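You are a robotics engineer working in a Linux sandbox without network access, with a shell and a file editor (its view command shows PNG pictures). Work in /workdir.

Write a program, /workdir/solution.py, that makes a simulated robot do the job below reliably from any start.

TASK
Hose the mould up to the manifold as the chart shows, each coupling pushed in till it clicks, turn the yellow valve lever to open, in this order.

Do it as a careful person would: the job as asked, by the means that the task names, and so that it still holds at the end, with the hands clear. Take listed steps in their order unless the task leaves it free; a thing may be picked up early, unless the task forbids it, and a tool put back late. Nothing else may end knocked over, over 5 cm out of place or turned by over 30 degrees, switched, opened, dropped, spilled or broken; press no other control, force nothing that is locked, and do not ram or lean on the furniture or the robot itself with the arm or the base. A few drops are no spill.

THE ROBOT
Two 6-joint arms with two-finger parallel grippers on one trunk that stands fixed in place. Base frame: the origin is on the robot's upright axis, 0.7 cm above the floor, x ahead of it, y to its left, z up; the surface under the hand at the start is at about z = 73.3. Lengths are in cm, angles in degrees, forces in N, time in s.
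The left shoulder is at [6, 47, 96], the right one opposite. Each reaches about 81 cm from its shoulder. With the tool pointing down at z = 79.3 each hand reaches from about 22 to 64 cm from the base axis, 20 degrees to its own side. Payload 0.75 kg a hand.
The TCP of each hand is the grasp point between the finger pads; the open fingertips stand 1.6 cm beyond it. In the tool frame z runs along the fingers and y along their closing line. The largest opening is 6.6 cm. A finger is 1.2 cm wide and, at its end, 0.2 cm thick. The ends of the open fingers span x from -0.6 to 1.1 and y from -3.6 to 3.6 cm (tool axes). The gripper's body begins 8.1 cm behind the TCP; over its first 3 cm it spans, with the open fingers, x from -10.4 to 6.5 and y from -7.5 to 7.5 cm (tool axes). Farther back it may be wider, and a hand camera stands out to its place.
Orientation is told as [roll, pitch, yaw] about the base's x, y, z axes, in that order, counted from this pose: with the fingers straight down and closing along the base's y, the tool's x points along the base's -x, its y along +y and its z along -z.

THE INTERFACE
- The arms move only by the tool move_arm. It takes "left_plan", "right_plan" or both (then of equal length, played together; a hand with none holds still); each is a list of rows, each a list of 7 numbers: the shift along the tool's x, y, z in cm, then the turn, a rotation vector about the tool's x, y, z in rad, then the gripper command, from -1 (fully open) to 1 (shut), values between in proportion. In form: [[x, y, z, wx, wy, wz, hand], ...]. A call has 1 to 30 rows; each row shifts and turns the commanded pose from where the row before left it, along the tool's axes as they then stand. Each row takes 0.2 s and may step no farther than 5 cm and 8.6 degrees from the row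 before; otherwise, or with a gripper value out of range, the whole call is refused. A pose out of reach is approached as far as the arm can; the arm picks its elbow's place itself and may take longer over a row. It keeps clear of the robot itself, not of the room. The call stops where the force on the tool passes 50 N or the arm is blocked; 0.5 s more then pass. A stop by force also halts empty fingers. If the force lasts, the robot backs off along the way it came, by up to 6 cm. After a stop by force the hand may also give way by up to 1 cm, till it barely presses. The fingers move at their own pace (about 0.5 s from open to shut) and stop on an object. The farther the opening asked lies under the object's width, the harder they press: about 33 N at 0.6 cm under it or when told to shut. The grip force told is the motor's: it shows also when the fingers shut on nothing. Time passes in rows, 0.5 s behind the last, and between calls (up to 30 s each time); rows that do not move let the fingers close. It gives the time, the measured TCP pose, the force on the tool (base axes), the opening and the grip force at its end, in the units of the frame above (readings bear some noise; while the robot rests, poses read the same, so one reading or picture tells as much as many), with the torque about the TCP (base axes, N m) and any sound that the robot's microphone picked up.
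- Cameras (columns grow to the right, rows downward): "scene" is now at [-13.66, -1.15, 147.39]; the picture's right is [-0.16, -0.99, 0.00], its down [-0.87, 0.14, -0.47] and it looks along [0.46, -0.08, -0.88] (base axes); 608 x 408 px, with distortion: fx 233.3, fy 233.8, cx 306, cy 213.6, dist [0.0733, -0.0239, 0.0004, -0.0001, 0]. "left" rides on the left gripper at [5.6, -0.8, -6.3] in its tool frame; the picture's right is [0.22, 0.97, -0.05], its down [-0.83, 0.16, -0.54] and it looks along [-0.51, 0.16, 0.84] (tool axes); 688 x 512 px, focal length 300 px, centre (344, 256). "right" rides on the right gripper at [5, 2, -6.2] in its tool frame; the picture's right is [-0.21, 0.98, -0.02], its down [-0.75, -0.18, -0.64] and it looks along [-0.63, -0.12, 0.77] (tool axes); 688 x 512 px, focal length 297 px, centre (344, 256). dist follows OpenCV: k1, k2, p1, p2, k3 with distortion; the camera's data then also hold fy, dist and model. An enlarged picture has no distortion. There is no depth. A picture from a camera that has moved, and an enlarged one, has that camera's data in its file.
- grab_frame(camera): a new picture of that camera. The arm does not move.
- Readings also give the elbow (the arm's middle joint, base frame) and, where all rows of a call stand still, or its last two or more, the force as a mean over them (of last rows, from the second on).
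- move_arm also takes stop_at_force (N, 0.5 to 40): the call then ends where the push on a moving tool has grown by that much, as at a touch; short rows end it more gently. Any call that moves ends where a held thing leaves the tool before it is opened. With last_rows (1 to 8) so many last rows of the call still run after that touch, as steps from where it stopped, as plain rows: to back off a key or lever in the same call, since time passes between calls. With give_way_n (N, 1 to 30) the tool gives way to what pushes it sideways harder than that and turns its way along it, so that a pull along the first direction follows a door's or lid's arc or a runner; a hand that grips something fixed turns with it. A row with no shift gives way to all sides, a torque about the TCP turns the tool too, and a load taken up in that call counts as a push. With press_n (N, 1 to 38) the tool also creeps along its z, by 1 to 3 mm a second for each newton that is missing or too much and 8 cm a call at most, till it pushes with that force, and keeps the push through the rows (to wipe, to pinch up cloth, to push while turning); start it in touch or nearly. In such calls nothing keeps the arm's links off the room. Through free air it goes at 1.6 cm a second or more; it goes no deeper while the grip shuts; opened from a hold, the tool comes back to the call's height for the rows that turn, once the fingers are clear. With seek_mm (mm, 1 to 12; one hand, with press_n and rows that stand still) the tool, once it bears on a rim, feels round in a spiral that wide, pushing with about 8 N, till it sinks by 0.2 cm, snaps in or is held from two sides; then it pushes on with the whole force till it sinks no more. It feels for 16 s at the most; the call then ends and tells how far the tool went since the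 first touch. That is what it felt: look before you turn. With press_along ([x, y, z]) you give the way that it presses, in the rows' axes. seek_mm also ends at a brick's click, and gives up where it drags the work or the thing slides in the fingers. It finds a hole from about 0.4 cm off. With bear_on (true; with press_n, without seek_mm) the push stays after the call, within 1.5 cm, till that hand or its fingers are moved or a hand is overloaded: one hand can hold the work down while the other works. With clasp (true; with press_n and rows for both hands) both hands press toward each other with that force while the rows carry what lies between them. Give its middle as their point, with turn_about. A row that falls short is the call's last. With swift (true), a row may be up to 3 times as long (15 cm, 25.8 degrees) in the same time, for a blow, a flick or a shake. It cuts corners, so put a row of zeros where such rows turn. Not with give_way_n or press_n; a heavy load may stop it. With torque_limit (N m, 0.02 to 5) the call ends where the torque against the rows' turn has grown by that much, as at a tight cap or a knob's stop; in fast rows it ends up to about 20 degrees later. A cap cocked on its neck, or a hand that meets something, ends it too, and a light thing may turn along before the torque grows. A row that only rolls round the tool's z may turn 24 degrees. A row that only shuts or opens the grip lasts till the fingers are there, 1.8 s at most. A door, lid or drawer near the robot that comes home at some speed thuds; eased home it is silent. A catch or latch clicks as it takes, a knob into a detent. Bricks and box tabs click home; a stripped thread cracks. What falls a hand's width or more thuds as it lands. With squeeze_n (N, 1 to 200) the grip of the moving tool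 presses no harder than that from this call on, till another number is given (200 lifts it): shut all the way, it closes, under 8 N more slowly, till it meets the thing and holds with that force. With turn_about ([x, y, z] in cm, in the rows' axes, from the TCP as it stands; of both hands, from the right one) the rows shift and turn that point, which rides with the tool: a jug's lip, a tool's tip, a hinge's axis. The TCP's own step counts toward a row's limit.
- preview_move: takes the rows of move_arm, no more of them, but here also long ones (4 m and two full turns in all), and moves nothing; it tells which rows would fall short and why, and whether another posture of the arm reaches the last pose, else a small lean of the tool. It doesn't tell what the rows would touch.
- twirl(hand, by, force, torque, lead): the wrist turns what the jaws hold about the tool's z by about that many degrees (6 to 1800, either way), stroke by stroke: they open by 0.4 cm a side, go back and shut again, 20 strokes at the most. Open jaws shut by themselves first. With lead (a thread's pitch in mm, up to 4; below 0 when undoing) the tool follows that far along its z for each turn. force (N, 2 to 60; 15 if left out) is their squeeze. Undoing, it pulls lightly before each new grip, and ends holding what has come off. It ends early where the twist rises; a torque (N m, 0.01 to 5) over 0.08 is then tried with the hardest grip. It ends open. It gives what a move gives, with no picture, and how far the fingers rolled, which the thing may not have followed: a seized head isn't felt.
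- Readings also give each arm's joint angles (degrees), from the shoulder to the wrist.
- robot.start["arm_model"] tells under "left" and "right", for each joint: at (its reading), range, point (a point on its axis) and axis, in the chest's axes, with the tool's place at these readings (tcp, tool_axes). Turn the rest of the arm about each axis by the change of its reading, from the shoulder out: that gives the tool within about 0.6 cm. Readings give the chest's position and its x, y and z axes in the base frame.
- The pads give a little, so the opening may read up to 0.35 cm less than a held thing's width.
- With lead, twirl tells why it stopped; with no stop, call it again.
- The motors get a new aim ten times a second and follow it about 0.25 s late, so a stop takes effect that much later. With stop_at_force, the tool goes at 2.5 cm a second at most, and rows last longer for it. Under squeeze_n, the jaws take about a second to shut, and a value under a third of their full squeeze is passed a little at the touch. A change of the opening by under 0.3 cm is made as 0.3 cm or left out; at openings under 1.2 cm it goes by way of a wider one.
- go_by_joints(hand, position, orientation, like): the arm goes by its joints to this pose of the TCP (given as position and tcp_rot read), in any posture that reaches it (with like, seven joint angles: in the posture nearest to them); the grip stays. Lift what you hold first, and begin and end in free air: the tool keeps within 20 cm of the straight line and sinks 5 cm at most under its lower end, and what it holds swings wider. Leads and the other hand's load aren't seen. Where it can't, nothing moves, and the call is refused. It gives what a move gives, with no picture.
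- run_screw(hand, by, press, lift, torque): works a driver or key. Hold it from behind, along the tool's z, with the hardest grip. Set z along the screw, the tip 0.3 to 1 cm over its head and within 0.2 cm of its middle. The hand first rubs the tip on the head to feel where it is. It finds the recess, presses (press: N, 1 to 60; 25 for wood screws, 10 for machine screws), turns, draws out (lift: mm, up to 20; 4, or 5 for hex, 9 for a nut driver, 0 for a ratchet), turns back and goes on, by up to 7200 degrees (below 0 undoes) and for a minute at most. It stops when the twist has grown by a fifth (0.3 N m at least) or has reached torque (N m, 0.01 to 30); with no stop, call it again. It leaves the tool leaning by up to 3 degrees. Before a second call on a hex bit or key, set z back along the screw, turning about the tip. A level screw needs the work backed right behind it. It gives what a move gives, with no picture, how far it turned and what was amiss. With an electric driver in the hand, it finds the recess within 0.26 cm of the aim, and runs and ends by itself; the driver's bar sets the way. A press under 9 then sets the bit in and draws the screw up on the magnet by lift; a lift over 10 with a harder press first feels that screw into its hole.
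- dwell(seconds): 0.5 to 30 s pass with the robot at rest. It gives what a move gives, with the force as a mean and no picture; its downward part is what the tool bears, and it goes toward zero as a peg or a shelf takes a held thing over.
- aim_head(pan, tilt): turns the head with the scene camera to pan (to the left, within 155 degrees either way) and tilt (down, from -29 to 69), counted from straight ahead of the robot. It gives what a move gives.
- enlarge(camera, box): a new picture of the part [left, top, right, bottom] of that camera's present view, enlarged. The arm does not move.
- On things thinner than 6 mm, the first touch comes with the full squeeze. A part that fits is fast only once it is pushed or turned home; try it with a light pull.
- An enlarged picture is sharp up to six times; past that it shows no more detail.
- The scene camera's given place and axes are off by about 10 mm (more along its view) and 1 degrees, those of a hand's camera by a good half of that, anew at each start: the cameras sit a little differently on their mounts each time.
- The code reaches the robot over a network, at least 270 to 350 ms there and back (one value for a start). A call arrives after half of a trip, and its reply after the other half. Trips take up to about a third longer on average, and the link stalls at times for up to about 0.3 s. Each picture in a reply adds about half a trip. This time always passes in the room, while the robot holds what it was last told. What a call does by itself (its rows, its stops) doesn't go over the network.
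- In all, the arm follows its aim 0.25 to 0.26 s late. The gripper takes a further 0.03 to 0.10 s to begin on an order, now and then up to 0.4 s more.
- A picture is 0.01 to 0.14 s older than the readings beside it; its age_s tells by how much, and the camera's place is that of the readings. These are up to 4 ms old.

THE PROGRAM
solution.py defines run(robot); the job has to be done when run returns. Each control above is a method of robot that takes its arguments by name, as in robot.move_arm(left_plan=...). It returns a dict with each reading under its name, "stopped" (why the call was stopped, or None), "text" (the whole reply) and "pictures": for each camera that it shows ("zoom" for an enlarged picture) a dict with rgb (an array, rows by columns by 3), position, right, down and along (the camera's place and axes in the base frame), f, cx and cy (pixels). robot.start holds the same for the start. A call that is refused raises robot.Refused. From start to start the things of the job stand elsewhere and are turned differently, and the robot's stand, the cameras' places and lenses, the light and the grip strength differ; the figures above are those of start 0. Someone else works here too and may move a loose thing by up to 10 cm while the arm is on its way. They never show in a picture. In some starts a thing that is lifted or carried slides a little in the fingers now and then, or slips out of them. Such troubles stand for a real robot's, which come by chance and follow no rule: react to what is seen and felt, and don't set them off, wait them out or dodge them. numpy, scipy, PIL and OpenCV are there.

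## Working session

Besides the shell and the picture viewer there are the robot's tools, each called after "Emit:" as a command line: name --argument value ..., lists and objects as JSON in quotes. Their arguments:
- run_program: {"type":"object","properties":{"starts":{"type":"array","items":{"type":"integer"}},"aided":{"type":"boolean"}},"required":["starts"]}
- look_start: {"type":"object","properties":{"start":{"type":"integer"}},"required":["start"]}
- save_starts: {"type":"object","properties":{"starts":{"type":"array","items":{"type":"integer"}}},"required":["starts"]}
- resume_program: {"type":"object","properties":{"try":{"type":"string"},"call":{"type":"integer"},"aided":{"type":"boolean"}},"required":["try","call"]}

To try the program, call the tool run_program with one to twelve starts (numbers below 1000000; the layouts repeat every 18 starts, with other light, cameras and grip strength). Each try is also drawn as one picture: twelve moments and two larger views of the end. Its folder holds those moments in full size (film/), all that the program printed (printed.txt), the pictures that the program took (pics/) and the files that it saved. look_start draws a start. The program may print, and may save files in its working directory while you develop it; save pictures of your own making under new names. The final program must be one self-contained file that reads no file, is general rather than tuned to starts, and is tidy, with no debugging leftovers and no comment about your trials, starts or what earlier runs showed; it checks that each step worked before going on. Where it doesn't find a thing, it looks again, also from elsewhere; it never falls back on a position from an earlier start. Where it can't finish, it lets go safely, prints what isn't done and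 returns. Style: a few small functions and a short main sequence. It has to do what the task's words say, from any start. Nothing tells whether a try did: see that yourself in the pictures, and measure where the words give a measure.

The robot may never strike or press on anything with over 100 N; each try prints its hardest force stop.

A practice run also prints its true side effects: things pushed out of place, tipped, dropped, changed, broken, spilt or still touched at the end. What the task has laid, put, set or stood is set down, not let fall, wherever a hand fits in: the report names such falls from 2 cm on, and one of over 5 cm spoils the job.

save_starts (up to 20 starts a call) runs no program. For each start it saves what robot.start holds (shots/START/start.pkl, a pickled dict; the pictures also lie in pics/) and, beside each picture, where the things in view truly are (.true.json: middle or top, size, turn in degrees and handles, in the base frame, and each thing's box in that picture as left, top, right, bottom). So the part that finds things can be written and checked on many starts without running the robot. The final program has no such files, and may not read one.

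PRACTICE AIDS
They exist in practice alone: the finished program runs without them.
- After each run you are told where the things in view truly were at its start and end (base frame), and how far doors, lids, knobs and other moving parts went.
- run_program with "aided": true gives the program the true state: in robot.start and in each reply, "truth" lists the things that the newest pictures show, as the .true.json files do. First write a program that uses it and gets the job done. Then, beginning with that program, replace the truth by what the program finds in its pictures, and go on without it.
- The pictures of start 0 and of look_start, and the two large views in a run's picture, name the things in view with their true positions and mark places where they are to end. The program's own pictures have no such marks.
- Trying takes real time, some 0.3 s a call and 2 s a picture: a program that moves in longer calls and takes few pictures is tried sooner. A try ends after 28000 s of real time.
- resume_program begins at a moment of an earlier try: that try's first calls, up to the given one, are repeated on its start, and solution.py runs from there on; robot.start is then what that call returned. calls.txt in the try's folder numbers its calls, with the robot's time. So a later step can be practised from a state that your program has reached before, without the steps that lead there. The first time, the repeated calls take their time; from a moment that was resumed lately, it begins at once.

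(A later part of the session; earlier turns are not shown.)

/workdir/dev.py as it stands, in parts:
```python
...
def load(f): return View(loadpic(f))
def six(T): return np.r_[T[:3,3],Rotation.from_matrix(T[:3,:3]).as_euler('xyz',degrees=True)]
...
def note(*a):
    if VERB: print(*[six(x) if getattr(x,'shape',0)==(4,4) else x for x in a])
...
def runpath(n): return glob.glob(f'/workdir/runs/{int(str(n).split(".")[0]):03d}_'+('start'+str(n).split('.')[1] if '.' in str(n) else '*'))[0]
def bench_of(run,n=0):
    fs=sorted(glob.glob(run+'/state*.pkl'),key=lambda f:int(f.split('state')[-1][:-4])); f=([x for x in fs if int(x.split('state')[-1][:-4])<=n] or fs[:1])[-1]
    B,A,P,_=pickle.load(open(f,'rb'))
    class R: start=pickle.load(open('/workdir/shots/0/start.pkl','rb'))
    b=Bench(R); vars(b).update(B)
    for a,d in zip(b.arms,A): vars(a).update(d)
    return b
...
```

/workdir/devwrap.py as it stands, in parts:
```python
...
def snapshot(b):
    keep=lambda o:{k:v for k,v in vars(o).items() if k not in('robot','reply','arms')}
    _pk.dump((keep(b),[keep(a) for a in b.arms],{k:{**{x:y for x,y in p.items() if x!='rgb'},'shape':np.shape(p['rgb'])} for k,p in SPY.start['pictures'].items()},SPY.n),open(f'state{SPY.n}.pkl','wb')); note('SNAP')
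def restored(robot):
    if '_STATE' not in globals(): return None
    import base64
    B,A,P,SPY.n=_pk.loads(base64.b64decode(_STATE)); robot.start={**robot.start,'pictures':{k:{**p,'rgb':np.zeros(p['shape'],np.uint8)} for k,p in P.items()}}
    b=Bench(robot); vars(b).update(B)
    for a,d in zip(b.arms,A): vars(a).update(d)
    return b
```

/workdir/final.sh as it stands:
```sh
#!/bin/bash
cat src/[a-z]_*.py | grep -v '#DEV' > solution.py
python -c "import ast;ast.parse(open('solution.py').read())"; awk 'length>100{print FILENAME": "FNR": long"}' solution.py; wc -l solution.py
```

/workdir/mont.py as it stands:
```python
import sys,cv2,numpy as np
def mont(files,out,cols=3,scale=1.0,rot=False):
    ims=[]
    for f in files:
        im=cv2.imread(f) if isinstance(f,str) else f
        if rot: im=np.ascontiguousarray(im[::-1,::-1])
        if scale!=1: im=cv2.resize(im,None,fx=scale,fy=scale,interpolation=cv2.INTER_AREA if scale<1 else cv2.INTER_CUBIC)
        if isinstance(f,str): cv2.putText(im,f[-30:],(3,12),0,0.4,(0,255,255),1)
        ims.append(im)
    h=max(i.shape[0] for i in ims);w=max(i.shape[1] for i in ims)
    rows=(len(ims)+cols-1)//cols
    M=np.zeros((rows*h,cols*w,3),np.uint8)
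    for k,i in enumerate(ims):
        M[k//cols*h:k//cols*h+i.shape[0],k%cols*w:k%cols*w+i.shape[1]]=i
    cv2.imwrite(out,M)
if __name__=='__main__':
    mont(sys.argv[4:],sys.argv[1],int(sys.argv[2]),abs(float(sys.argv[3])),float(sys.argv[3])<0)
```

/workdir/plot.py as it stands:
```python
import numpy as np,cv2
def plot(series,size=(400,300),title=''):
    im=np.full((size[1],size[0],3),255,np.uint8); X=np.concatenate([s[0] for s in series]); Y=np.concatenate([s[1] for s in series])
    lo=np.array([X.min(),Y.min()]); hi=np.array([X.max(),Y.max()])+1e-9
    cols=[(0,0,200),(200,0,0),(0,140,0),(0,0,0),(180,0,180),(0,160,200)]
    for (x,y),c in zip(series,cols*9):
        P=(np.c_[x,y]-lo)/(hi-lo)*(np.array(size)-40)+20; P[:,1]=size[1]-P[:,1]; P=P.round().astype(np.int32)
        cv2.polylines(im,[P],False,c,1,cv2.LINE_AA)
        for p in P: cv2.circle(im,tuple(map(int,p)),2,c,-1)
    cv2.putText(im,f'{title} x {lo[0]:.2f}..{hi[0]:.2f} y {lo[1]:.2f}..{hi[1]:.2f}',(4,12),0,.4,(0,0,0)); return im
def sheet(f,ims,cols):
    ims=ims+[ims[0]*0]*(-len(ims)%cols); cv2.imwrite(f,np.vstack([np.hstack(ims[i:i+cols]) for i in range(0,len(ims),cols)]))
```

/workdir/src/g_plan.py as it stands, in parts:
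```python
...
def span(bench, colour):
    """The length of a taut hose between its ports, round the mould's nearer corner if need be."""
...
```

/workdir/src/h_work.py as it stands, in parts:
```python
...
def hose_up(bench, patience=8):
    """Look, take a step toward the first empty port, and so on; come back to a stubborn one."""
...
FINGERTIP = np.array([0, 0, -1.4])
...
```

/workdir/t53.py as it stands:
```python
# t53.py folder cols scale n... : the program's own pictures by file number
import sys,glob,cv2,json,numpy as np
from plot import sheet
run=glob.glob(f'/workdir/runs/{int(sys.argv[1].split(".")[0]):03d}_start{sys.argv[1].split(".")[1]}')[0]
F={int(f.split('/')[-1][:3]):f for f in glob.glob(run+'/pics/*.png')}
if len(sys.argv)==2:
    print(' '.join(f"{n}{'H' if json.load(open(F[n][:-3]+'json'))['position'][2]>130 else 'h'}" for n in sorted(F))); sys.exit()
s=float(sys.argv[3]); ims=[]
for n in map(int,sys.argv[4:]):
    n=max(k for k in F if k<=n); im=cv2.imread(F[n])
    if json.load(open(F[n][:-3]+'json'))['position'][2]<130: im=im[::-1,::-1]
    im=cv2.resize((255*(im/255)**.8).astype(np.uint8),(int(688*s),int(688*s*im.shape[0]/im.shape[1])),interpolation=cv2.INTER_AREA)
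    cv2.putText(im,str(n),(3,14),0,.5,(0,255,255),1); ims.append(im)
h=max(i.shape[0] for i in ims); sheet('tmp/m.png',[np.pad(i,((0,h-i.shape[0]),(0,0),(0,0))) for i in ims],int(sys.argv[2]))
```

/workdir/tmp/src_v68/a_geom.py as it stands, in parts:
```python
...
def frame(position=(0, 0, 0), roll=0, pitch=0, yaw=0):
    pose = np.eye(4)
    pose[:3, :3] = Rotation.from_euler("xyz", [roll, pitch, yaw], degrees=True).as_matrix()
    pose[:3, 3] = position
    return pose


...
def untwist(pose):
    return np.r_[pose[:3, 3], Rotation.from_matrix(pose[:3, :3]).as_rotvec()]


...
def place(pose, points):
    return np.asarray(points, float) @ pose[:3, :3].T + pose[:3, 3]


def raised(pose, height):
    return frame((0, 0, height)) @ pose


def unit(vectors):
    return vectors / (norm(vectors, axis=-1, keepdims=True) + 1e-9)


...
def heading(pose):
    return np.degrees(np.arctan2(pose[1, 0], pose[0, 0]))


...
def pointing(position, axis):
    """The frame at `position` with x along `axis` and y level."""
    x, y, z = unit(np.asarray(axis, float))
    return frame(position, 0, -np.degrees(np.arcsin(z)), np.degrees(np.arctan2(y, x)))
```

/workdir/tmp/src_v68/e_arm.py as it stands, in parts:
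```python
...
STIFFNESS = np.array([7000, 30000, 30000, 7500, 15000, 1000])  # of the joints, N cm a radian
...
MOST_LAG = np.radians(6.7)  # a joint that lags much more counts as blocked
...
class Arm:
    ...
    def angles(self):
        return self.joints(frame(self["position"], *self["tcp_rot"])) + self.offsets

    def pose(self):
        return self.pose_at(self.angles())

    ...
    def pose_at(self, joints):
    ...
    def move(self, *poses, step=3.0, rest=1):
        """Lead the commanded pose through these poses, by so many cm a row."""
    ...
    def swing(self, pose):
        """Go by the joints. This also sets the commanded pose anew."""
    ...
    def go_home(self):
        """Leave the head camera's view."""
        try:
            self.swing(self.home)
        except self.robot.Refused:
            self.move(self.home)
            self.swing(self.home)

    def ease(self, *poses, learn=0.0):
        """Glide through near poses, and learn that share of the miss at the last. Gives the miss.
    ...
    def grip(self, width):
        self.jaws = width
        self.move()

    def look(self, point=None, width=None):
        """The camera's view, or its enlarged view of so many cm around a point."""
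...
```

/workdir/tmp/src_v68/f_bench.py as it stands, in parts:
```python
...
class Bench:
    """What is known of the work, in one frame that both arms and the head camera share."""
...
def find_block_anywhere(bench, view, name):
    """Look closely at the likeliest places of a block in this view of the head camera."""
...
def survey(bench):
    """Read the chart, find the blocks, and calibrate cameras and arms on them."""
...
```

View /workdir/runs/068_start134/film.png

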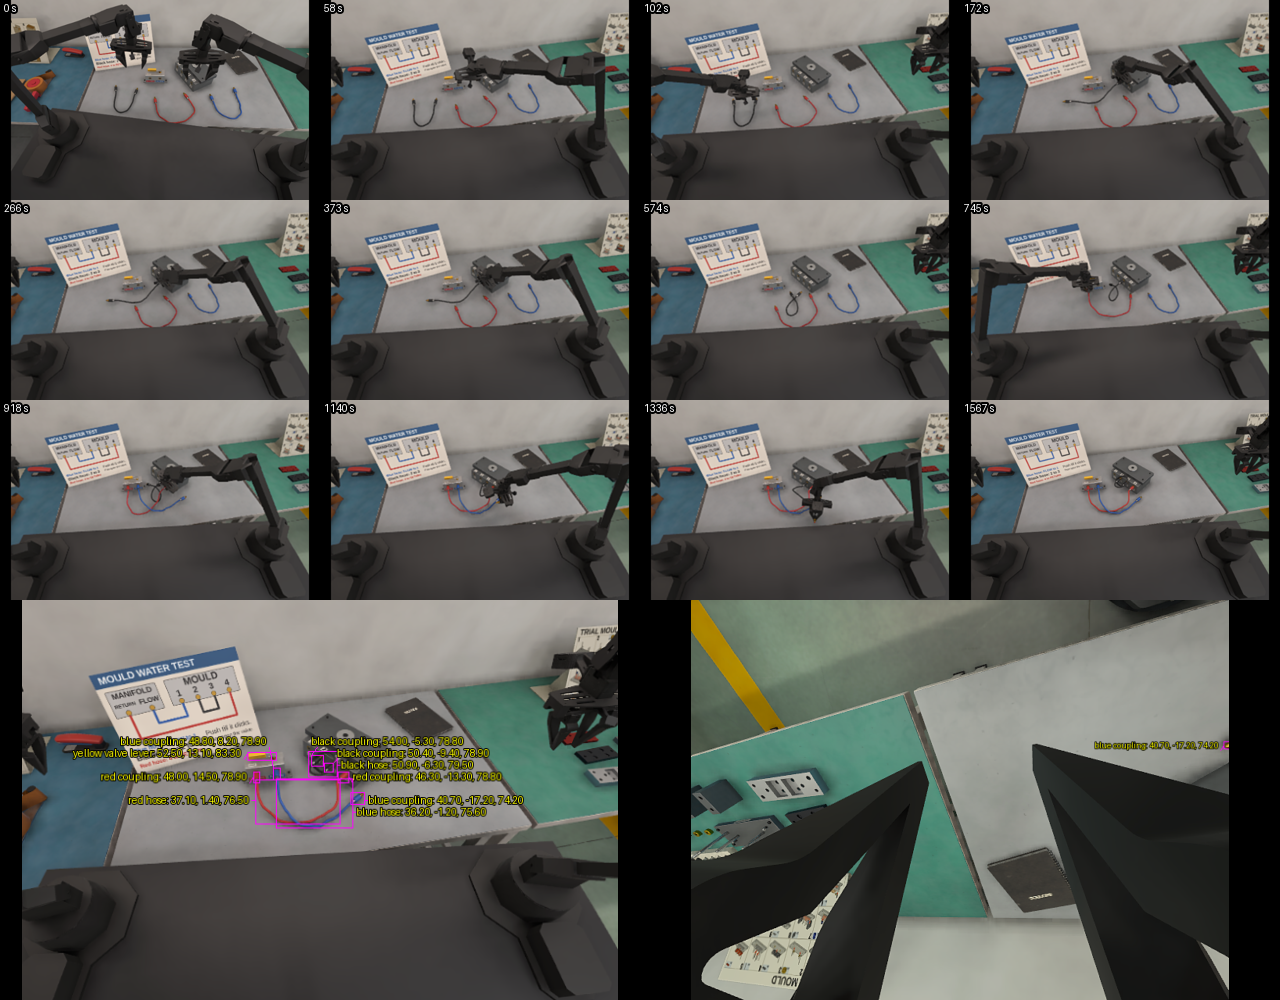

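```bash
cd /workdir && cat > t74.py <<'E'
from dev import *
run=runpath(sys.argv[1]); F=[f for f in sorted(glob.glob(run+'/pics/*.png')) if '/000_' not in f]; k=0
for l in open(run+'/calls.txt'):
    w=l.split(); p=''
    if w[3] in('grab_frame','enlarge'): p=F[k].split('/')[-1]; k+=1
    if int(sys.argv[2])<=int(F[k-1].split('/')[-1][:3])<=int(sys.argv[3]): print(l.strip()[:150],p)
E
python t74.py 68.134 616 631; python - <<'E'
import glob,pickle,numpy as np
for f in sorted(glob.glob('runs/*/notes.pkl')):
    try: N=pickle.load(open(f,'rb'))
    except Exception: continue
    x=[(n[0],n[2],round(float(n[4]),2)) for n in N if n[1]=='block' and len(n)>4 and np.ndim(n[4])==0 and (n[4]<0.3)]
    if x: print(f,x[:4])
E
rm -f tmp/m.png; python t53.py 68.134 3 0.62 617 619 622 624 626 631
```

```text
562 1030.6 s enlarge 616_zoom.png
563 1031.2 s enlarge 617_zoom.png
564 1032.0 s enlarge 618_zoom.png
565 1033.0 s enlarge 619_zoom.png
566 1041.2 s move_arm 
567 1044.0 s move_arm 
568 1046.5 s move_arm 
569 1047.8 s move_arm 
570 1049.5 s move_arm 
571 1053.7 s move_arm 
572 1055.0 s move_arm 
573 1057.2 s move_arm 
574 1059.5 s move_arm 
575 1061.9 s go_by_joints 
576 1062.3 s enlarge 630_zoom.png
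577 1062.9 s enlarge 631_zoom.pngTraceback (most recent call last):
  File "<stdin>", line 5, in <module>
ValueError: The truth value of an array with more than one element is ambiguous. Use a.any() or a.all()
```

View /workdir/tmp/m.png

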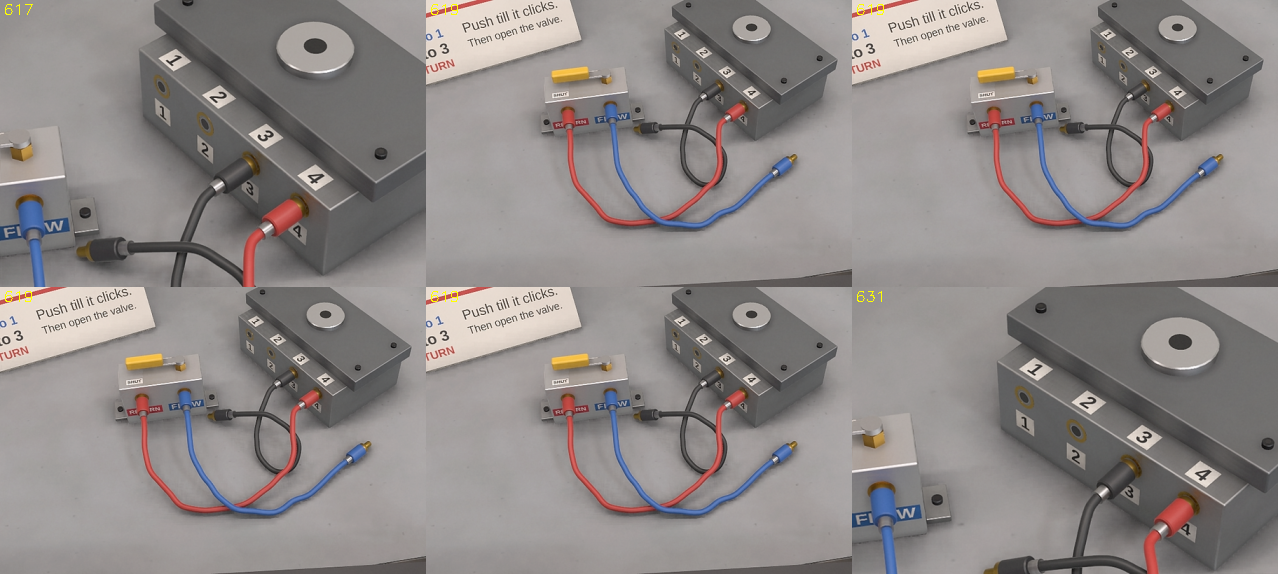

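```bash
cd /workdir && cat > solution.py <<'E'
def run(robot):
    print(robot.start["text"][:1100])
    robot.enlarge(camera="scene", box=[230, 110, 420, 238])
E
```

```text
(no output)
```

Emit:
resume_program --try "runs/068_start134" --call 571 --aided true

```text
start 134: the program ran to its end; ended at 1054 s after 1 calls; force stops 1, the hardest at 50 N; side effects: wt black hose is still touched; wt red hose is still touched; picture: runs/071_start134/film.png
truly, at the start (base frame, cm): black hose middle [31.4, 28.9, 73.9]; black coupling middle [41.9, 36.4, 74.2], turned -73.0 degrees; black coupling middle [41.4, 22.6, 74.2], turned -96.0 degrees; red hose middle [28.5, -4.5, 73.8]; red coupling middle [35.8, 9.4, 74.2], turned -74.0 degrees; red coupling middle [41.9, -9.1, 74.2], turned -53.0 degrees; blue hose middle [36.2, -35.0, 73.8]; blue coupling middle [42.5, -24.7, 74.2], turned -74.0 degrees; blue coupling middle [50.0, -39.5, 74.2], turned -84.0 degrees; yellow valve lever middle [52.5, 13.1, 83.3], turned to 0.0 degrees (shut 0.0, open 90.0); steel mould middle [59.8, -13.0, 78.6], turned -145.0 degrees
truly, at the end (base frame, cm): black hose middle [41.1, -9.2, 77.0]; black coupling middle [50.3, -9.5, 78.9], turned -134.0 degrees; black coupling middle [44.4, -2.7, 75.0], turned -1.0 degrees; red hose middle [37.8, -0.9, 78.3]; red coupling middle [48.0, 14.5, 78.9], turned -83.0 degrees; red coupling middle [46.2, -13.4, 79.0], turned -133.0 degrees; blue hose middle [36.1, -1.3, 76.0]; blue coupling middle [48.8, 8.2, 78.9], turned -83.0 degrees; blue coupling middle [40.5, -17.2, 74.2], turned -141.0 degrees; yellow valve lever middle [52.5, 13.1, 83.3], turned to 0.0 degrees (shut 0.0, open 90.0); steel mould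 middle [58.5, -14.0, 78.6], turned -136.0 degrees
truly, parts that move: yellow valve lever turns from 0 (shut) to 90 (open) degrees: 0 at the start, 0 to 0 on the way, 0 at the end
time: 1053.7
left_position: [27.16, 51.98, 107.66]
left_tcp_rot: [-0.2, 0.7, -0.1]
left_wrist_force: [0.5, 0.8, 0.0]
left_torque: [0.0, -0.02, -0.02]
left_opening: 4.03
left_grasp_force: 0.1
left_joint angles: [-13.3, -26.3, 0.0, 112.2, 0.1, 94.8, -13.5]
left_elbow: [-1.71, 45.2, 125.52]
right_position: [37.87, -13.37, 77.04]
right_tcp_rot: [-5.5, 3.7, 167.8]
right_wrist_force: [-0.5, -0.5, -0.8]
right_torque: [-0.1, 0.12, 0.23]
right_opening: 0.29
right_grasp_force: 33.2
right_joint angles: [46.6, 34.8, 0.0, 98.0, -0.4, 40.6, -121.1]
right_elbow: [21.1, -31.0, 117.29]
right joints allow a turn about the tool's z of: [290.0, -50.0]
chest position: [0.02, 0.01, 95.99]
chest axes: [[1.0, -0.0001, -0.0002], [0.0001, 1.0, -0.0001], [0.0002, 0.0001, 1.0]]
head pan, tilt: [-4.0, 52.0]
stops so far: 1, the hardest at 50 N
stopped in row 17 (right hand): the force on the tool passed its limit at 50 N (the readings are from after the stop); the commanded pose is now the measured one
```

Emit:
resume_program --try "runs/068_start134" --call 570 --aided true

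```text
start 134: the program ran to its end; ended at 1050 s after 1 calls; force stops 0; side effects: wt black hose is still touched; wt red hose is still touched; picture: runs/072_start134/film.png
truly, at the start (base frame, cm): black hose middle [31.4, 28.9, 73.9]; black coupling middle [41.9, 36.4, 74.2], turned -73.0 degrees; black coupling middle [41.4, 22.6, 74.2], turned -96.0 degrees; red hose middle [28.5, -4.5, 73.8]; red coupling middle [35.8, 9.4, 74.2], turned -74.0 degrees; red coupling middle [41.9, -9.1, 74.2], turned -53.0 degrees; blue hose middle [36.2, -35.0, 73.8]; blue coupling middle [42.5, -24.7, 74.2], turned -74.0 degrees; blue coupling middle [50.0, -39.5, 74.2], turned -84.0 degrees; yellow valve lever middle [52.5, 13.1, 83.3], turned to 0.0 degrees (shut 0.0, open 90.0); steel mould middle [59.8, -13.0, 78.6], turned -145.0 degrees
truly, at the end (base frame, cm): black hose middle [44.0, -4.8, 76.3]; black coupling middle [52.2, -7.4, 78.9], turned -142.0 degrees; black coupling middle [48.1, 2.1, 74.9], turned 2.0 degrees; red hose middle [37.5, 2.7, 76.4]; red coupling middle [48.0, 14.5, 78.9], turned -83.0 degrees; red coupling middle [47.6, -10.7, 78.9], turned -140.0 degrees; blue hose middle [36.2, -1.2, 75.5]; blue coupling middle [48.8, 8.2, 78.9], turned -83.0 degrees; blue coupling middle [40.6, -17.2, 74.2], turned -141.0 degrees; yellow valve lever middle [52.5, 13.1, 83.3], turned to 0.0 degrees (shut 0.0, open 90.0); steel mould middle [59.8, -13.0, 78.6], turned -145.0 degrees
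truly, parts that move: yellow valve lever turns from 0 (shut) to 90 (open) degrees: 0 at the start, 0 to 0 on the way, 0 at the end
time: 1049.5
left_position: [27.16, 51.99, 107.66]
left_tcp_rot: [-0.2, 0.7, -0.1]
left_wrist_force: [7.0, 1.6, 2.7]
left_torque: [0.05, -0.23, 0.0]
left_opening: 4.03
left_grasp_force: 0.1
left_joint angles: [-13.3, -26.3, 0.0, 112.2, 0.1, 94.8, -13.5]
left_elbow: [-1.71, 45.2, 125.52]
right_position: [40.99, -8.74, 74.98]
right_tcp_rot: [-1.1, 0.1, 166.6]
right_wrist_force: [5.3, 6.8, -5.8]
right_torque: [0.04, 0.05, 0.07]
right_opening: 0.29
right_grasp_force: 33.2
right_joint angles: [47.4, 48.5, 0.0, 74.8, 0.5, 55.7, -119.5]
right_elbow: [23.9, -27.6, 111.39]
right joints allow a turn about the tool's z of: [290.0, -50.0]
chest position: [0.01, 0.01, 95.99]
chest axes: [[1.0, 0.0, -0.0001], [0.0, 1.0, -0.0001], [0.0001, 0.0001, 1.0]]
head pan, tilt: [-4.0, 52.0]
```

```bash
cd /workdir && cat > solution.py <<'E'
import numpy as np
from scipy.spatial.transform import Rotation
def run(robot):
    r=robot.start
    R=Rotation.from_euler('xyz',r['right_tcp_rot'],degrees=True).as_matrix()*[-1,1,-1]
    def mv(d,n): return robot.move_arm(right_plan=[[*map(float,R.T@np.array(d)),0,0,0,1]]*n)
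    mv((0,0,.5),3); mv((-.336,-.498,0),6)
    for i in range(14):
        r=mv((-.168,-.249,0),2)
        t=robot.enlarge(camera="scene", box=[230, 110, 420, 238])['truth']
        if i==0: print(str(t)[:300])
        m=[x for x in (t if isinstance(t,list) else t.get('things',[])) if 'mould' in str(x)]
        print(i,r['right_position'],r['right_wrist_force'],round(float(np.linalg.norm(r['right_wrist_force']))),r['right_opening'],str(m)[20:130],bool(r['stopped']))
        if r['stopped']: break
E
python - <<'E'
import glob,pickle,numpy as np
for f in sorted(glob.glob('runs/*/notes.pkl')):
    try: N=pickle.load(open(f,'rb'))
    except Exception: continue
    x=[(n[0],n[2],round(float(n[4]),2),np.round(n[3][:2,3],1).tolist()) for n in N if isinstance(n[1],str) and n[1]=='block' and len(n)>4 and np.ndim(n[4])==0 and (n[4]<0.3 or np.linalg.norm(n[3][:2,3])>.35)]
    if x: print(f,x[:3])
E
```

```text
runs/016_start2/notes.pkl [(134, 'manifold', 0.38, [0.4, 0.0]), (166, 'manifold', 0.38, [0.4, 0.0]), (188, 'manifold', 0.39, [0.4, 0.0])]
runs/031_start2/notes.pkl [(191, 'manifold', 0.38, [0.4, 0.0]), (222, 'manifold', 0.38, [0.4, 0.0]), (235, 'manifold', 0.38, [0.4, 0.0])]
runs/034_start10/notes.pkl [(326, 'mould', 0.23, [-0.1, -0.1])]
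runs/051_start42/notes.pkl [(43, 'manifold', 0.99, [-0.5, -0.1]), (44, 'mould', 0.37, [-0.6, 0.1]), (65, 'manifold', 0.99, [-0.5, -0.1])]
runs/051_start51/notes.pkl [(43, 'manifold', 0.99, [0.4, 0.1]), (65, 'manifold', 0.98, [0.4, 0.1]), (101, 'manifold', 0.98, [0.4, 0.1])]
runs/066_start272/notes.pkl [(206, 'manifold', 0.38, [0.4, -0.1]), (239, 'manifold', 0.38, [0.4, -0.1]), (253, 'manifold', 0.38, [0.4, -0.1])]
runs/066_start277/notes.pkl [(159, 'manifold', 0.68, [0.4, 0.2]), (179, 'manifold', 0.68, [0.4, 0.2])]
runs/067_start292/notes.pkl [(300, 'mould', 0.48, [-0.3, 0.3])]
```

Emit:
resume_program --try "runs/068_start134" --call 570 --aided true

```text
start 134: the program ran to its end; ended at 1068 s after 18 calls; force stops 1, the hardest at 50 N; side effects: wt black hose is still touched; wt red hose is still touched; picture: runs/073_start134/film.png
truly, at the start (base frame, cm): black hose middle [31.4, 28.9, 73.9]; black coupling middle [41.9, 36.4, 74.2], turned -73.0 degrees; black coupling middle [41.4, 22.6, 74.2], turned -96.0 degrees; red hose middle [28.5, -4.5, 73.8]; red coupling middle [35.8, 9.4, 74.2], turned -74.0 degrees; red coupling middle [41.9, -9.1, 74.2], turned -53.0 degrees; blue hose middle [36.2, -35.0, 73.8]; blue coupling middle [42.5, -24.7, 74.2], turned -74.0 degrees; blue coupling middle [50.0, -39.5, 74.2], turned -84.0 degrees; yellow valve lever middle [52.5, 13.1, 83.3], turned to 0.0 degrees (shut 0.0, open 90.0); steel mould middle [59.8, -13.0, 78.6], turned -145.0 degrees
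truly, at the end (base frame, cm): black hose middle [41.5, -9.6, 77.4]; black coupling middle [50.8, -9.1, 78.9], turned -135.0 degrees; black coupling middle [44.7, -3.2, 75.0], turned -3.0 degrees; red hose middle [38.4, -1.4, 79.0]; red coupling middle [48.0, 14.5, 78.9], turned -83.0 degrees; red coupling middle [46.6, -12.9, 79.0], turned -135.0 degrees; blue hose middle [36.1, -1.4, 76.2]; blue coupling middle [48.8, 8.2, 78.9], turned -83.0 degrees; blue coupling middle [40.5, -17.2, 74.2], turned -141.0 degrees; yellow valve lever middle [52.5, 13.1, 83.3], turned to 0.0 degrees (shut 0.0, open 90.0); steel mould middle [58.9, -13.8, 78.6], turned -138.0 degrees
truly, parts that move: yellow valve lever turns from 0 (shut) to 90 (open) degrees: 0 at the start, 0 to 0 on the way, 0 at the end
[{'name': 'black hose', 'centre': [43.2, -6.9, 77.1], 'corners': [[50.8, -5.5, 78.8], [46.5, -2.2, 76.4], [37.2, -8.6, 75.5], [38.8, -10.8, 77.9]], 'top_z': 79.3}, {'name': 'black coupling', 'centre': [52.2, -7.4, 78.9], 'size': [1.8, 1.8, 5.2], 'yaw': -142.0, 'tilt': 92, 'foot_top_z': [77.7, 80.0]}
0 [39.64, -11.11, 77.18] [29.5, 31.5, -15.6] 46 0.32 ld', 'centre': [59.8, -13.0, 78.6], 'size': [26.0, 15.0, 10.6], 'yaw': -145.0, 'tilt': 0, 'foot_top_z': [73.3, False
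1 [39.18, -11.69, 77.26] [25.0, 25.5, -10.9] 37 0.29 ld', 'centre': [59.8, -13.0, 78.6], 'size': [26.0, 15.0, 10.6], 'yaw': -145.0, 'tilt': 0, 'foot_top_z': [73.3, False
2 [39.07, -11.86, 77.45] [29.6, 30.6, -13.4] 45 0.32 ld', 'centre': [59.8, -13.0, 78.6], 'size': [26.0, 15.0, 10.6], 'yaw': -145.0, 'tilt': 0, 'foot_top_z': [73.3, False
3 [38.81, -12.3, 77.48] [29.9, 30.6, -12.5] 45 0.32 ld', 'centre': [59.7, -13.1, 78.6], 'size': [26.0, 15.0, 10.6], 'yaw': -144.0, 'tilt': 0, 'foot_top_z': [73.3, False
4 [38.51, -12.83, 77.58] [30.1, 30.5, -13.4] 45 0.29 ld', 'centre': [59.4, -13.3, 78.6], 'size': [26.0, 15.0, 10.6], 'yaw': -142.0, 'tilt': 0, 'foot_top_z': [73.3, False
5 [38.27, -13.23, 77.57] [30.5, 29.3, -14.3] 45 0.29 ld', 'centre': [59.3, -13.5, 78.6], 'size': [26.0, 15.0, 10.6], 'yaw': -141.0, 'tilt': 0, 'foot_top_z': [73.3, False
6 [37.98, -13.77, 77.62] [30.7, 30.9, -14.1] 46 0.29 ld', 'centre': [59.1, -13.6, 78.6], 'size': [26.0, 15.0, 10.6], 'yaw': -140.0, 'tilt': 0, 'foot_top_z': [73.3, False
7 [38.08, -13.67, 77.95] [-0.3, 0.4, -1.1] 1 0.29 ld', 'centre': [58.9, -13.8, 78.6], 'size': [26.0, 15.0, 10.6], 'yaw': -138.0, 'tilt': 0, 'foot_top_z': [73.3, True
```

```bash
cd /workdir && ./final.sh >/dev/null; for d in runs/*; do if ! grep -q "hose_up(bench" $d/solution.py 2>/dev/null || [ $(grep -c "hose_up(bench" $d/solution.py) -lt 2 ]; then echo -n "$d "; fi; done; echo; for d in $(grep -l "def inplane\|press_along" runs/*/solution.py | xargs -n1 dirname); do echo "## $d"; cut -c1-150 $d/printed.txt | tail -14; done | head -80
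```

```text
runs/002_start1 runs/003_start0 runs/004_start0 runs/005_start1 runs/005_start2 runs/005_start6 runs/005_start8 runs/006_start3 runs/006_start4 runs/006_start7 runs/007_start3 runs/008_start3 runs/009_start3 runs/010_start3 runs/011_start3 runs/012_start3 runs/014_start3 runs/017_start11 runs/018_start11 runs/019_start6 runs/020_start11 runs/022_start11 runs/023_start11 runs/024_start11 runs/025_start11 runs/026_start11 runs/027_start11 runs/029_start9 runs/030_start0 runs/033_start11 runs/035_start11 runs/036_start11 runs/037_start11 runs/038_start11 runs/039_start11 runs/041_start35 runs/055_start44 runs/060_start6 runs/070_start143 runs/071_start134 runs/072_start134 runs/073_start134 
## runs/008_start3
right_mean force: [-17.94, -6.14, -0.31]
right_torque: [-0.22, 0.26, -0.07]
right_opening: 1.65
right_grasp_force: 33.7
right_joint angles: [50.2, 54.9, 0.0, 53.7, -4.9, 63.3, 38.4]
right_elbow: [23.92, -25.48, 108.41]
right joints allow a turn about the tool's z of: [130.0, -210.0]
the right tool went since the first touch: [0.08, -0.06, -0.3]
chest position: [0.0, -0.0, 96.0]
chest axes: [[1.0, 0.0, 0.0], [0.0, 1.0, 0.0], [0.0, 0.0, 1.0]]
head pan, tilt: [-3.9, 51.9]
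stops so far: 1, the hardest at 50 N
stopped in row 5 (right hand): the force on the tool passed its limit at 50 N (the readings are from after the stop); the commanded pose is now the me
163.2 [ 0.07  0.69 -1.32 -1.08  5.69  4.28] [1.3, 0.6, -0.7] 1.65 None {'stops so far': '1, the hardest at 50 N'}
## runs/027_start11
91.1 [-0.37  9.68 -0.22] -12.2 [-0.  1. -2.] [-0.03  0.03  0.05] [39.3, 82.0, 45.7] stopped in row 5 (right hand): the force on the tool passed its li
seen [ 0.13 -0.21 -0.19 -0.13 -0.09  0.08]
## runs/035_start11
14.269656197447404
touch 90.6 [ 1.   13.22 -0.3 ] [-14.5  -6.8   6.6]  {}
press {} 94.0 [ 1.02 13.17 -0.26] [2.2 0.2 0.4] stopped in row 13 (right hand): the arm was blocked (hand on something outside); the comma {}
press {} 97.9 [ 1.13 13.12 -0.48] [-3.8 -1.1 -0.6] stopped in row 16 (right hand): the arm was blocked (hand on something outside); the comma {}
press {} 101.9 [ 1.13 13.02 -0.48] [-6.1 -0.7 -1.1] stopped in row 17 (right hand): the arm was blocked; the commanded pose is now the measure {}
['time: 101.9', "right joints allow a turn about the tool's z of: [90.0, -250.0]", 'stops so far: 3', 'stopped in row 17 (right hand): the arm was blo
dwell 103.7 [ 1.13 13.03 -0.48] [-2.2 -1.4 -1.1]  {}
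press {'bear_on': True} 107.6 [ 1.02 12.94 -0.96] [ 0.9  0.7 -1. ] stopped in row 16 (right hand): the arm was blocked (hand on something outside); th
press {'bear_on': True} 111.5 [ 0.92 12.89 -1.28] [-2.5 -0.2 -0.7] stopped in row 16 (right hand): the arm was blocked (hand on something outside); th
dwell 113.3 [ 0.92 12.87 -1.28] [-6.  -1.  -0.3]  {}
off 117.3 [ 0.95 27.18  9.63] [-0.3  0.4  6.5]  {}
## runs/038_start11
[-0.2 10.1  0.6] [17  0 -2] 17 
[ 5.9 11.8  2.8] [ 3 -8  1] 9  [ 3  4 11] | [-0.2 10.1  0.6] [17 -1 -5] 18  [10  0  0]
[ 6.  11.7  2.8] [ 6 -9  9] 14  [ 6 10 21] | [-0.  11.7  0.7] [22  1 -1] 22  [19  5  7]
[ 6.  11.7  2.8] [ 6 -8 18] 20  [ 8 17 31] | [-0.  11.7  0.7] [34  9  5] 35  [27 10 14]
[ 6.  11.7  2.8] [ 7 -7 23] 25  [10 25 39] | [ 0.  11.7  0.7] [46 10  9] 48  [29 11 18]
[ 6.  11.8  2.7] [11  3 32] 34  [12 34 46] | [ 0.  11.7  0.7] [39 12  8] 41  [25 11 20]
[ 6.1 11.8  2.8] [11 -5 31] 33  [13 39 49] | [ 0.1 11.8  0.8] [38 10 11] 41  [25 11 23]
[ 6.1 11.8  2.7] [11  1 35] 36  [14 47 53] | [ 0.1 11.8  0.8] [45 12 13] 48  [25 12 24]
[ 6.1 11.8  2.7] [13  6 36] 39  [14 53 55] | [ 0.1 11.8  0.8] [36 11 10] 39  [21 11 24]
[ 6.3 11.8  2.7] [11  3 36] 38  [14 56 55] | [ 0.3 12.1  1. ] [31 10 14] 36  [22 11 25]
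[ 6.3 11.8  2.8] [14 16 40] 45  [15 60 56] | [ 0.8 12.8  1.5] [-4  0  0] 4 ): the force on the to [13  6 13]
[ 6.3 11.8  2.9] [-1 -1 -2] 3  [13 59 56] | [ 3.3 15.9  4.8] [0 1 6] 6  [24  9 16]
[ 6.3 11.8  2.9] [ 0 -6  0] 6  [17 62 66] | [ 4.  20.1  7.2] [6 0 4] 7  [35 12 18]
seen [ 0.25 -0.02 -0.18 -0.13 -0.11 -0.77]
## runs/039_start11
  File "solution.py", line 1414, in run
    try: _run(SPY)
         ~~~~^^^^^
  File "solution.py", line 1390, in run
    L.grip(6)
    ~~~~~~^^^
  File "solution.py", line 651, in grip
    self.move()
    ~~~~~~~~~^^
  File "solution.py", line 617, in move
    raise Stopped(f"the {self.side} arm was stopped")
<run_path>.Stopped: the left arm was stopped
## runs/055_start44
start 177.0 [0. 0. 0.] [-17.1   15.12  -8.6 ] None None {'arm_model': {'left': {'at': [60.26, 13.5, 0.0, 72.78, -0.03, 94.64, 60.03], 'range': [[-175.
10 179.8 [ 0.02 -0.02  0.01] [-18.67  18.94 -11.  ] None None {}
15 182.3 [ 0.01 -0.06 -0.01] [ 0.29  2.13 -1.7 ] None stopped in row 9 (right hand): the arm was blocked; the commanded pose is now the measured one {
20 185.1 [ 0.12 -0.06 -0.04] [-15.05  12.31   2.2 ] None None {'stops so far': 1}
25 187.3 [ 0.13 -0.07 -0.08] [ 0.9  -0.64 -1.4 ] None stopped in row 8 (right hand): the arm was blocked; the commanded pose is now the measured one {
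30 190.1 [ 0.24 -0.08 -0.06] [-13.83  11.44  -0.1 ] None None {'stops so far': 2}
```

```bash
cd /workdir && cat build.sh final.sh; cat src/a_geom.py | sed -n 1,90p; ls; cat tab.py | head -30
```

```text
#!/bin/bash
cat src/[a-y]_*.py $1 devwrap.py > solution.py
if [ -n "$2" ]; then echo "_STATE='$(base64 -w0 $2)'" >> solution.py; fi
python -c "import ast;ast.parse(open('solution.py').read())"
#!/bin/bash
cat src/[a-z]_*.py | grep -v '#DEV' > solution.py
python -c "import ast;ast.parse(open('solution.py').read())"; awk 'length>100{print FILENAME": "FNR": long"}' solution.py; wc -l solution.py
"""Hose the mould up to the manifold as the chart shows, then open the valve.

Lengths are in cm, poses are 4x4 matrices. A block's frame lies in the middle of its
row of ports, with x into the ports and z up. A coupling's frame lies in the middle
of its sleeve, with x toward its tip.
"""
from collections import namedtuple
from contextlib import suppress
from functools import partial
from itertools import chain, combinations, product
from operator import itemgetter

import cv2
import numpy as np
from numpy.linalg import inv, norm
from scipy import ndimage
from scipy.optimize import least_squares
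from scipy.sparse.csgraph import dijkstra
from scipy.spatial import KDTree
from scipy.spatial.transform import Rotation


class Failed(Exception):
    """A step did not work."""


class Stopped(Failed):
    """A move ended early."""


# ---------------------------------------------------------------- geometry

FLAT = np.array([1, 1, 0])


def frame(position=(0, 0, 0), roll=0, pitch=0, yaw=0):
    pose = np.eye(4)
    pose[:3, :3] = Rotation.from_euler("xyz", [roll, pitch, yaw], degrees=True).as_matrix()
    pose[:3, 3] = position
    return pose


def twist(step):
    """The pose made of a shift and a rotation vector."""
    pose = np.eye(4)
    pose[:3, :3] = cv2.Rodrigues(np.asarray(step[3:], float))[0]
    pose[:3, 3] = step[:3]
    return pose


def untwist(pose):
    return np.r_[pose[:3, 3], Rotation.from_matrix(pose[:3, :3]).as_rotvec()]


def steps(poses):
    return np.array([untwist(inv(before) @ after) for before, after in zip(poses, poses[1:])])


def place(pose, points):
    return np.asarray(points, float) @ pose[:3, :3].T + pose[:3, 3]


def raised(pose, height):
    return frame((0, 0, height)) @ pose


def unit(vectors):
    return vectors / (norm(vectors, axis=-1, keepdims=True) + 1e-9)


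def distance(points, others):
    """How far each point is from the nearest of the others."""
    return KDTree(np.reshape(others, (-1, 3))).query(points)[0]


def heading(pose):
    return np.degrees(np.arctan2(pose[1, 0], pose[0, 0]))


def wrap(degrees):
    return (degrees + 180) % 360 - 180


def pointing(position, axis):
    """The frame at `position` with x along `axis` and y level."""
    x, y, z = unit(np.asarray(axis, float))
    return frame(position, 0, -np.degrees(np.arcsin(z)), np.degrees(np.arctan2(y, x)))
ba0.py
ba1.py
ba2.py
ba3.py
ba3b.py
ba3c.py
ba4.py
base.py
build.sh
cal.py
cl.py
dev.py
devwrap.py
e1.py
e10.py
e2.py
e3.py
e4.py
e5.py
e6.py
e7.py
e8.py
e9.py
final.sh
fl.py
idk.py
jl.py
jl2.py
kin.py
m1.py
m2.py
m3.py
m4.py
m5.py
m6.py
m7.py
m8.py
m9.py
mont.py
ns.py
pics
plot.py
pv.py
runs
shots
solution.py
src
st.py
start0
su.py
sub.py
sv.py
t1.py
t10.py
t11.py
t12.py
t13.py
t14.py
t15.py
t16.py
t17.py
t18.py
t19.py
t2.py
t20.py
t21.py
t22.py
t23.py
t24.py
t25.py
t26.py
t27.py
t28.py
t29.py
t3.py
t30.py
t31.py
t32.py
t33.py
t34.py
t35.py
t36.py
t37.py
t38.py
t39.py
t4.py
t40.py
t41.py
t42.py
t43.py
t44.py
t45.py
t46.py
t47.py
t48.py
t49.py
t5.py
t50.py
t51.py
t52.py
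t53.py
t54.py
t55.py
t56.py
t57.py
t58.py
t59.py
t6.py
t7.py
t70.py
t71.py
t72.py
t73.py
t74.py
t8.py
t9.py
tab.py
tmp
import json,sys
for s in sys.argv[1:]:
    T={}
    for c in ['scene','left','right']:
        for t in json.load(open(f'shots/{s}/pics/000_{c}.true.json'))['things']:
            T[(t['name'],tuple(t['centre']))]=t
    o=[]
    for (n,c),t in sorted(T.items()):
        if 'coupling' in n: o.append(f"{n[:3]} {c[0]:.0f},{c[1]:.0f},{c[2]:.1f} {t['yaw']+90:.0f}")
        elif 'lever' in n: o.append(f"LEV piv {t['pivot']} h {t['handles']} now {t['now']}")
        elif 'mould' in n: o.append(f"MOULD {c} {t['size']} yaw {t['yaw']+90}")
        elif 'hose' not in n: o.append(str(t))
    print(s,' | '.join(o))
```

```bash
cd /workdir && rm -f tmp/m.png; cat > t75.py <<'E'
import cv2,glob,numpy as np
from plot import sheet
ims=[]
for s in (132,136,137,141):
    im=cv2.imread(f'runs/068_start{s}/pics/011_zoom.png'); h,w=im.shape[:2]
    im=cv2.resize(im[int(h*.15):int(h*.75),int(w*.3):int(w*.9)],(620,420),interpolation=cv2.INTER_CUBIC); cv2.putText(im,str(s),(3,14),0,.5,(0,255,255),1); ims.append(im)
for f in sorted(glob.glob('runs/068_start132/pics/*zoom.png'))[7:9]: ims.append(cv2.resize(cv2.imread(f)[::-1,::-1],(620,420)))
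sheet('tmp/m.png',ims,2)
E
python t75.py; cat devwrap.py | head -70; python -c "
from dev import *
b=bench_of('runs/069_start143',50); print(b.arms[0].links,b.arms[0].shoulder,six(b.arms[0].mount)); print(b.robot.start['arm_model']['left']['range'])"
```

```text
import pickle as _pk
class _Spy:
    def __init__(s,r): s._r=r; s.start=r.start; s.Refused=r.Refused; s.log=[]; s.last=r.start; s.n=0; s.truth=r.start.get('truth')
    def __getattr__(s,name):
        f=getattr(s._r,name)
        def g(**k):
            r=f(**k); s.n+=1
            slim=lambda d:{a:b for a,b in d.items() if a not in('pictures','arm_model')}
            if 'time' in r: s.last=r
            if r.get('pictures'): s.truth=r.get('truth'); s.log.append((k['camera'],'pic',k,{**slim(s.last),'truth':s.truth,'n':s.n}))
            else: s.log.append((name,'call',k,{**slim(r),'n':s.n}))
            return r
        return g
_run=run
def run(robot):
    global SPY
    SPY=_Spy(robot); np.set_printoptions(precision=2,suppress=True,linewidth=200)
    try: _run(SPY)
    finally:
        _pk.dump(SPY.log,open('log.pkl','wb')); _pk.dump(_notes,open('notes.pkl','wb'))
        open('notes.txt','w').write('\n'.join(' '.join(' '.join(str(six(x) if getattr(x,'shape',0)==(4,4) else round(x,2) if isinstance(x,float) else x).split()) for x in n) for n in _notes)+'\n')
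_notes=[]
def six(T): return np.r_[T[:3,3],Rotation.from_matrix(T[:3,:3]).as_euler('xyz',degrees=True)]
def note(*a): _notes.append((SPY.n,*a))
def truths(colour): return [(t['centre'],t['yaw']+90,t.get('tilt')) for t in SPY.truth or [] if t['name']==colour+' coupling']
def snapshot(b):
    keep=lambda o:{k:v for k,v in vars(o).items() if k not in('robot','reply','arms')}
    _pk.dump((keep(b),[keep(a) for a in b.arms],{k:{**{x:y for x,y in p.items() if x!='rgb'},'shape':np.shape(p['rgb'])} for k,p in SPY.start['pictures'].items()},SPY.n),open(f'state{SPY.n}.pkl','wb')); note('SNAP')
def restored(robot):
    if '_STATE' not in globals(): return None
    import base64
    B,A,P,SPY.n=_pk.loads(base64.b64decode(_STATE)); robot.start={**robot.start,'pictures':{k:{**p,'rgb':np.zeros(p['shape'],np.uint8)} for k,p in P.items()}}
    b=Bench(robot); vars(b).update(B)
    for a,d in zip(b.arms,A): vars(a).update(d)
    return b
[30.59 30.   19.97] [ 5.97 47.01 96.01] [ -4.77  -2.52   6.54 142.3   -2.52 100.32]
[[-175.0, 175.0], [-104.0, 70.0], [0.0, 0.0], [2.0, 178.0], [-175.0, 175.0], [-105.0, 126.0], [-175.0, 175.0]]
```

View /workdir/tmp/m.png

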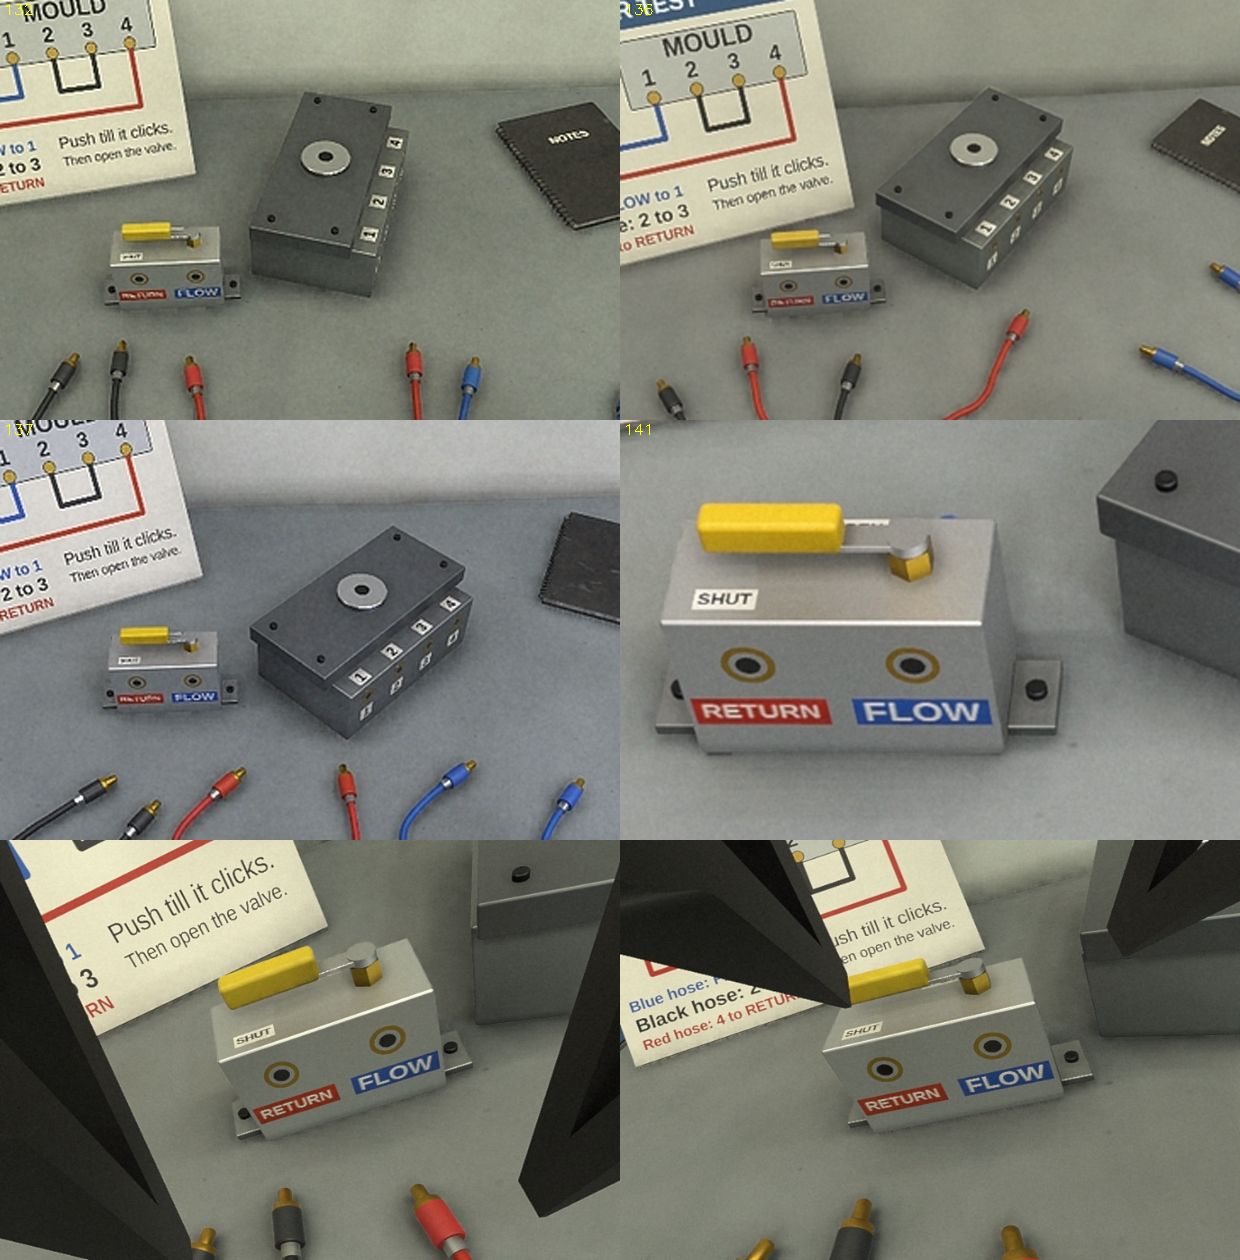

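```bash
cd /workdir && head -2 runs/038_start11/printed.txt; cat > m10.py <<'E'


def bear(self, pose, point, force):
    joints, now = self.angles(), self.pose()
    rates = np.array([untwist(inv(now) @ self.pose_at(joints + d)) for d in 1e-4 * np.eye(6)]) * 1e4
    missing = [force + self["wrist_force"],
               np.cross(point - now[:3, 3], force) + np.multiply(self["torque"], 100)]
    ahead = self.joints(self.aim) + self.offsets - joints
    ahead += rates @ np.ravel(missing @ now[:3, :3]) / STIFFNESS
    ahead += self.joints(pose) - joints
    note('lag', np.degrees(ahead))
    self.move(self.pose_at(joints + ahead.clip(-MOST_LAG, MOST_LAG)), step=0.4, rest=2)


def run(robot):
    bench = restored(robot)
    if bench is None:
        bench = Bench(robot); survey(bench); snapshot(bench)
    L,R=bench.arms; M=bench.blocks['mould']; Q=M[:3,:3]
    print('span',span(bench,'red'))
    def out(a,tip): return frame(tip,yaw=heading(pointing(tip,tip-a.shoulder)))
    def inplane(a,tip): return out(a,tip)@frame(pitch=-87 if a is L else -42)@frame(yaw=90*(a is L))@frame(-FINGERTIP)
    PL,PR=inplane(L,place(M,(4.4,11.8,3.4))),inplane(R,place(M,(0,10,0)))
    tip=lambda a: place(a.pose(),FINGERTIP)
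    def got(a): return -out(a,tip(a))[:3,:3].T@a['wrist_force']
    def show(a): return f"{place(inv(M),tip(a)).round(1)} {got(a).round().astype(int)} {round(norm(got(a)))} {(a.reply['stopped'] or '')[28:50]}"
    def true():
        bench.look(M[:3,3],50); return [(t['centre'][:2],t['yaw']+90) for t in SPY.truth if 'mould' in t['name']]
    print(true())
    L.grip(6); L.swing(raised(PL@frame((0,0,6)),14))
    L.lead=np.zeros(6); L.move(PL@frame((0,0,6))); L.ease(PL@frame((0,0,3)),learn=1); L.ease(PL); L.grip(0); print(show(L),L['opening'])
    R.jaws=0; R.lead=np.zeros(6); back=lambda d: frame(-d*Q[:,0])@PR
    R.move(raised(back(5),14),back(5)); R.ease(back(2),learn=1); R.ease(back(0)); print(show(R))
    start=tip(L); want={L:unit(np.array([-36,4,28])),R:unit(np.array([44,5,8]))}; F=15
    for i in range(40):
        before=tip(L)
        try:
            for a in (R,L): bear(a,inplane(a,tip(a)),tip(a),out(a,tip(a))[:3,:3]@want[a]*F)
        except Stopped: print('STOP',show(L),'|',show(R)); break
        note('turn',F,show(L),'|',show(R),L['opening'])
        if i%4==3: print(F,show(L),'|',show(R),L['opening'])
        if norm(tip(L)-before)<.3 or i<2: F=min(F+max(2,(47-F)*.3),47)
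        if L['opening']<1 or norm(tip(L)-start)>6 or norm(tip(L)-tip(R))<3: break
    print(i,F,true())
    for a in (R,L):
        with suppress(Stopped): a.move(a.pose(),step=.6)
    with suppress(Stopped): L.grip(6)
    for a in (R,L):
        with suppress(Stopped): p=a.pose()@frame((0,0,5)); a.move(p,raised(p,14),step=1.5)
        a.go_home()
    p=find_block_anywhere(bench,bench.look(M[:3,3],70),'mould'); print('seen',p is not None and six(inv(M)@p))
E
./build.sh m10.py
```

```text
[ 5.9 11.8  2.9] [ 0 -4 -3] 5  2.29
[-0.2 10.1  0.6] [17  0 -2] 17 
```

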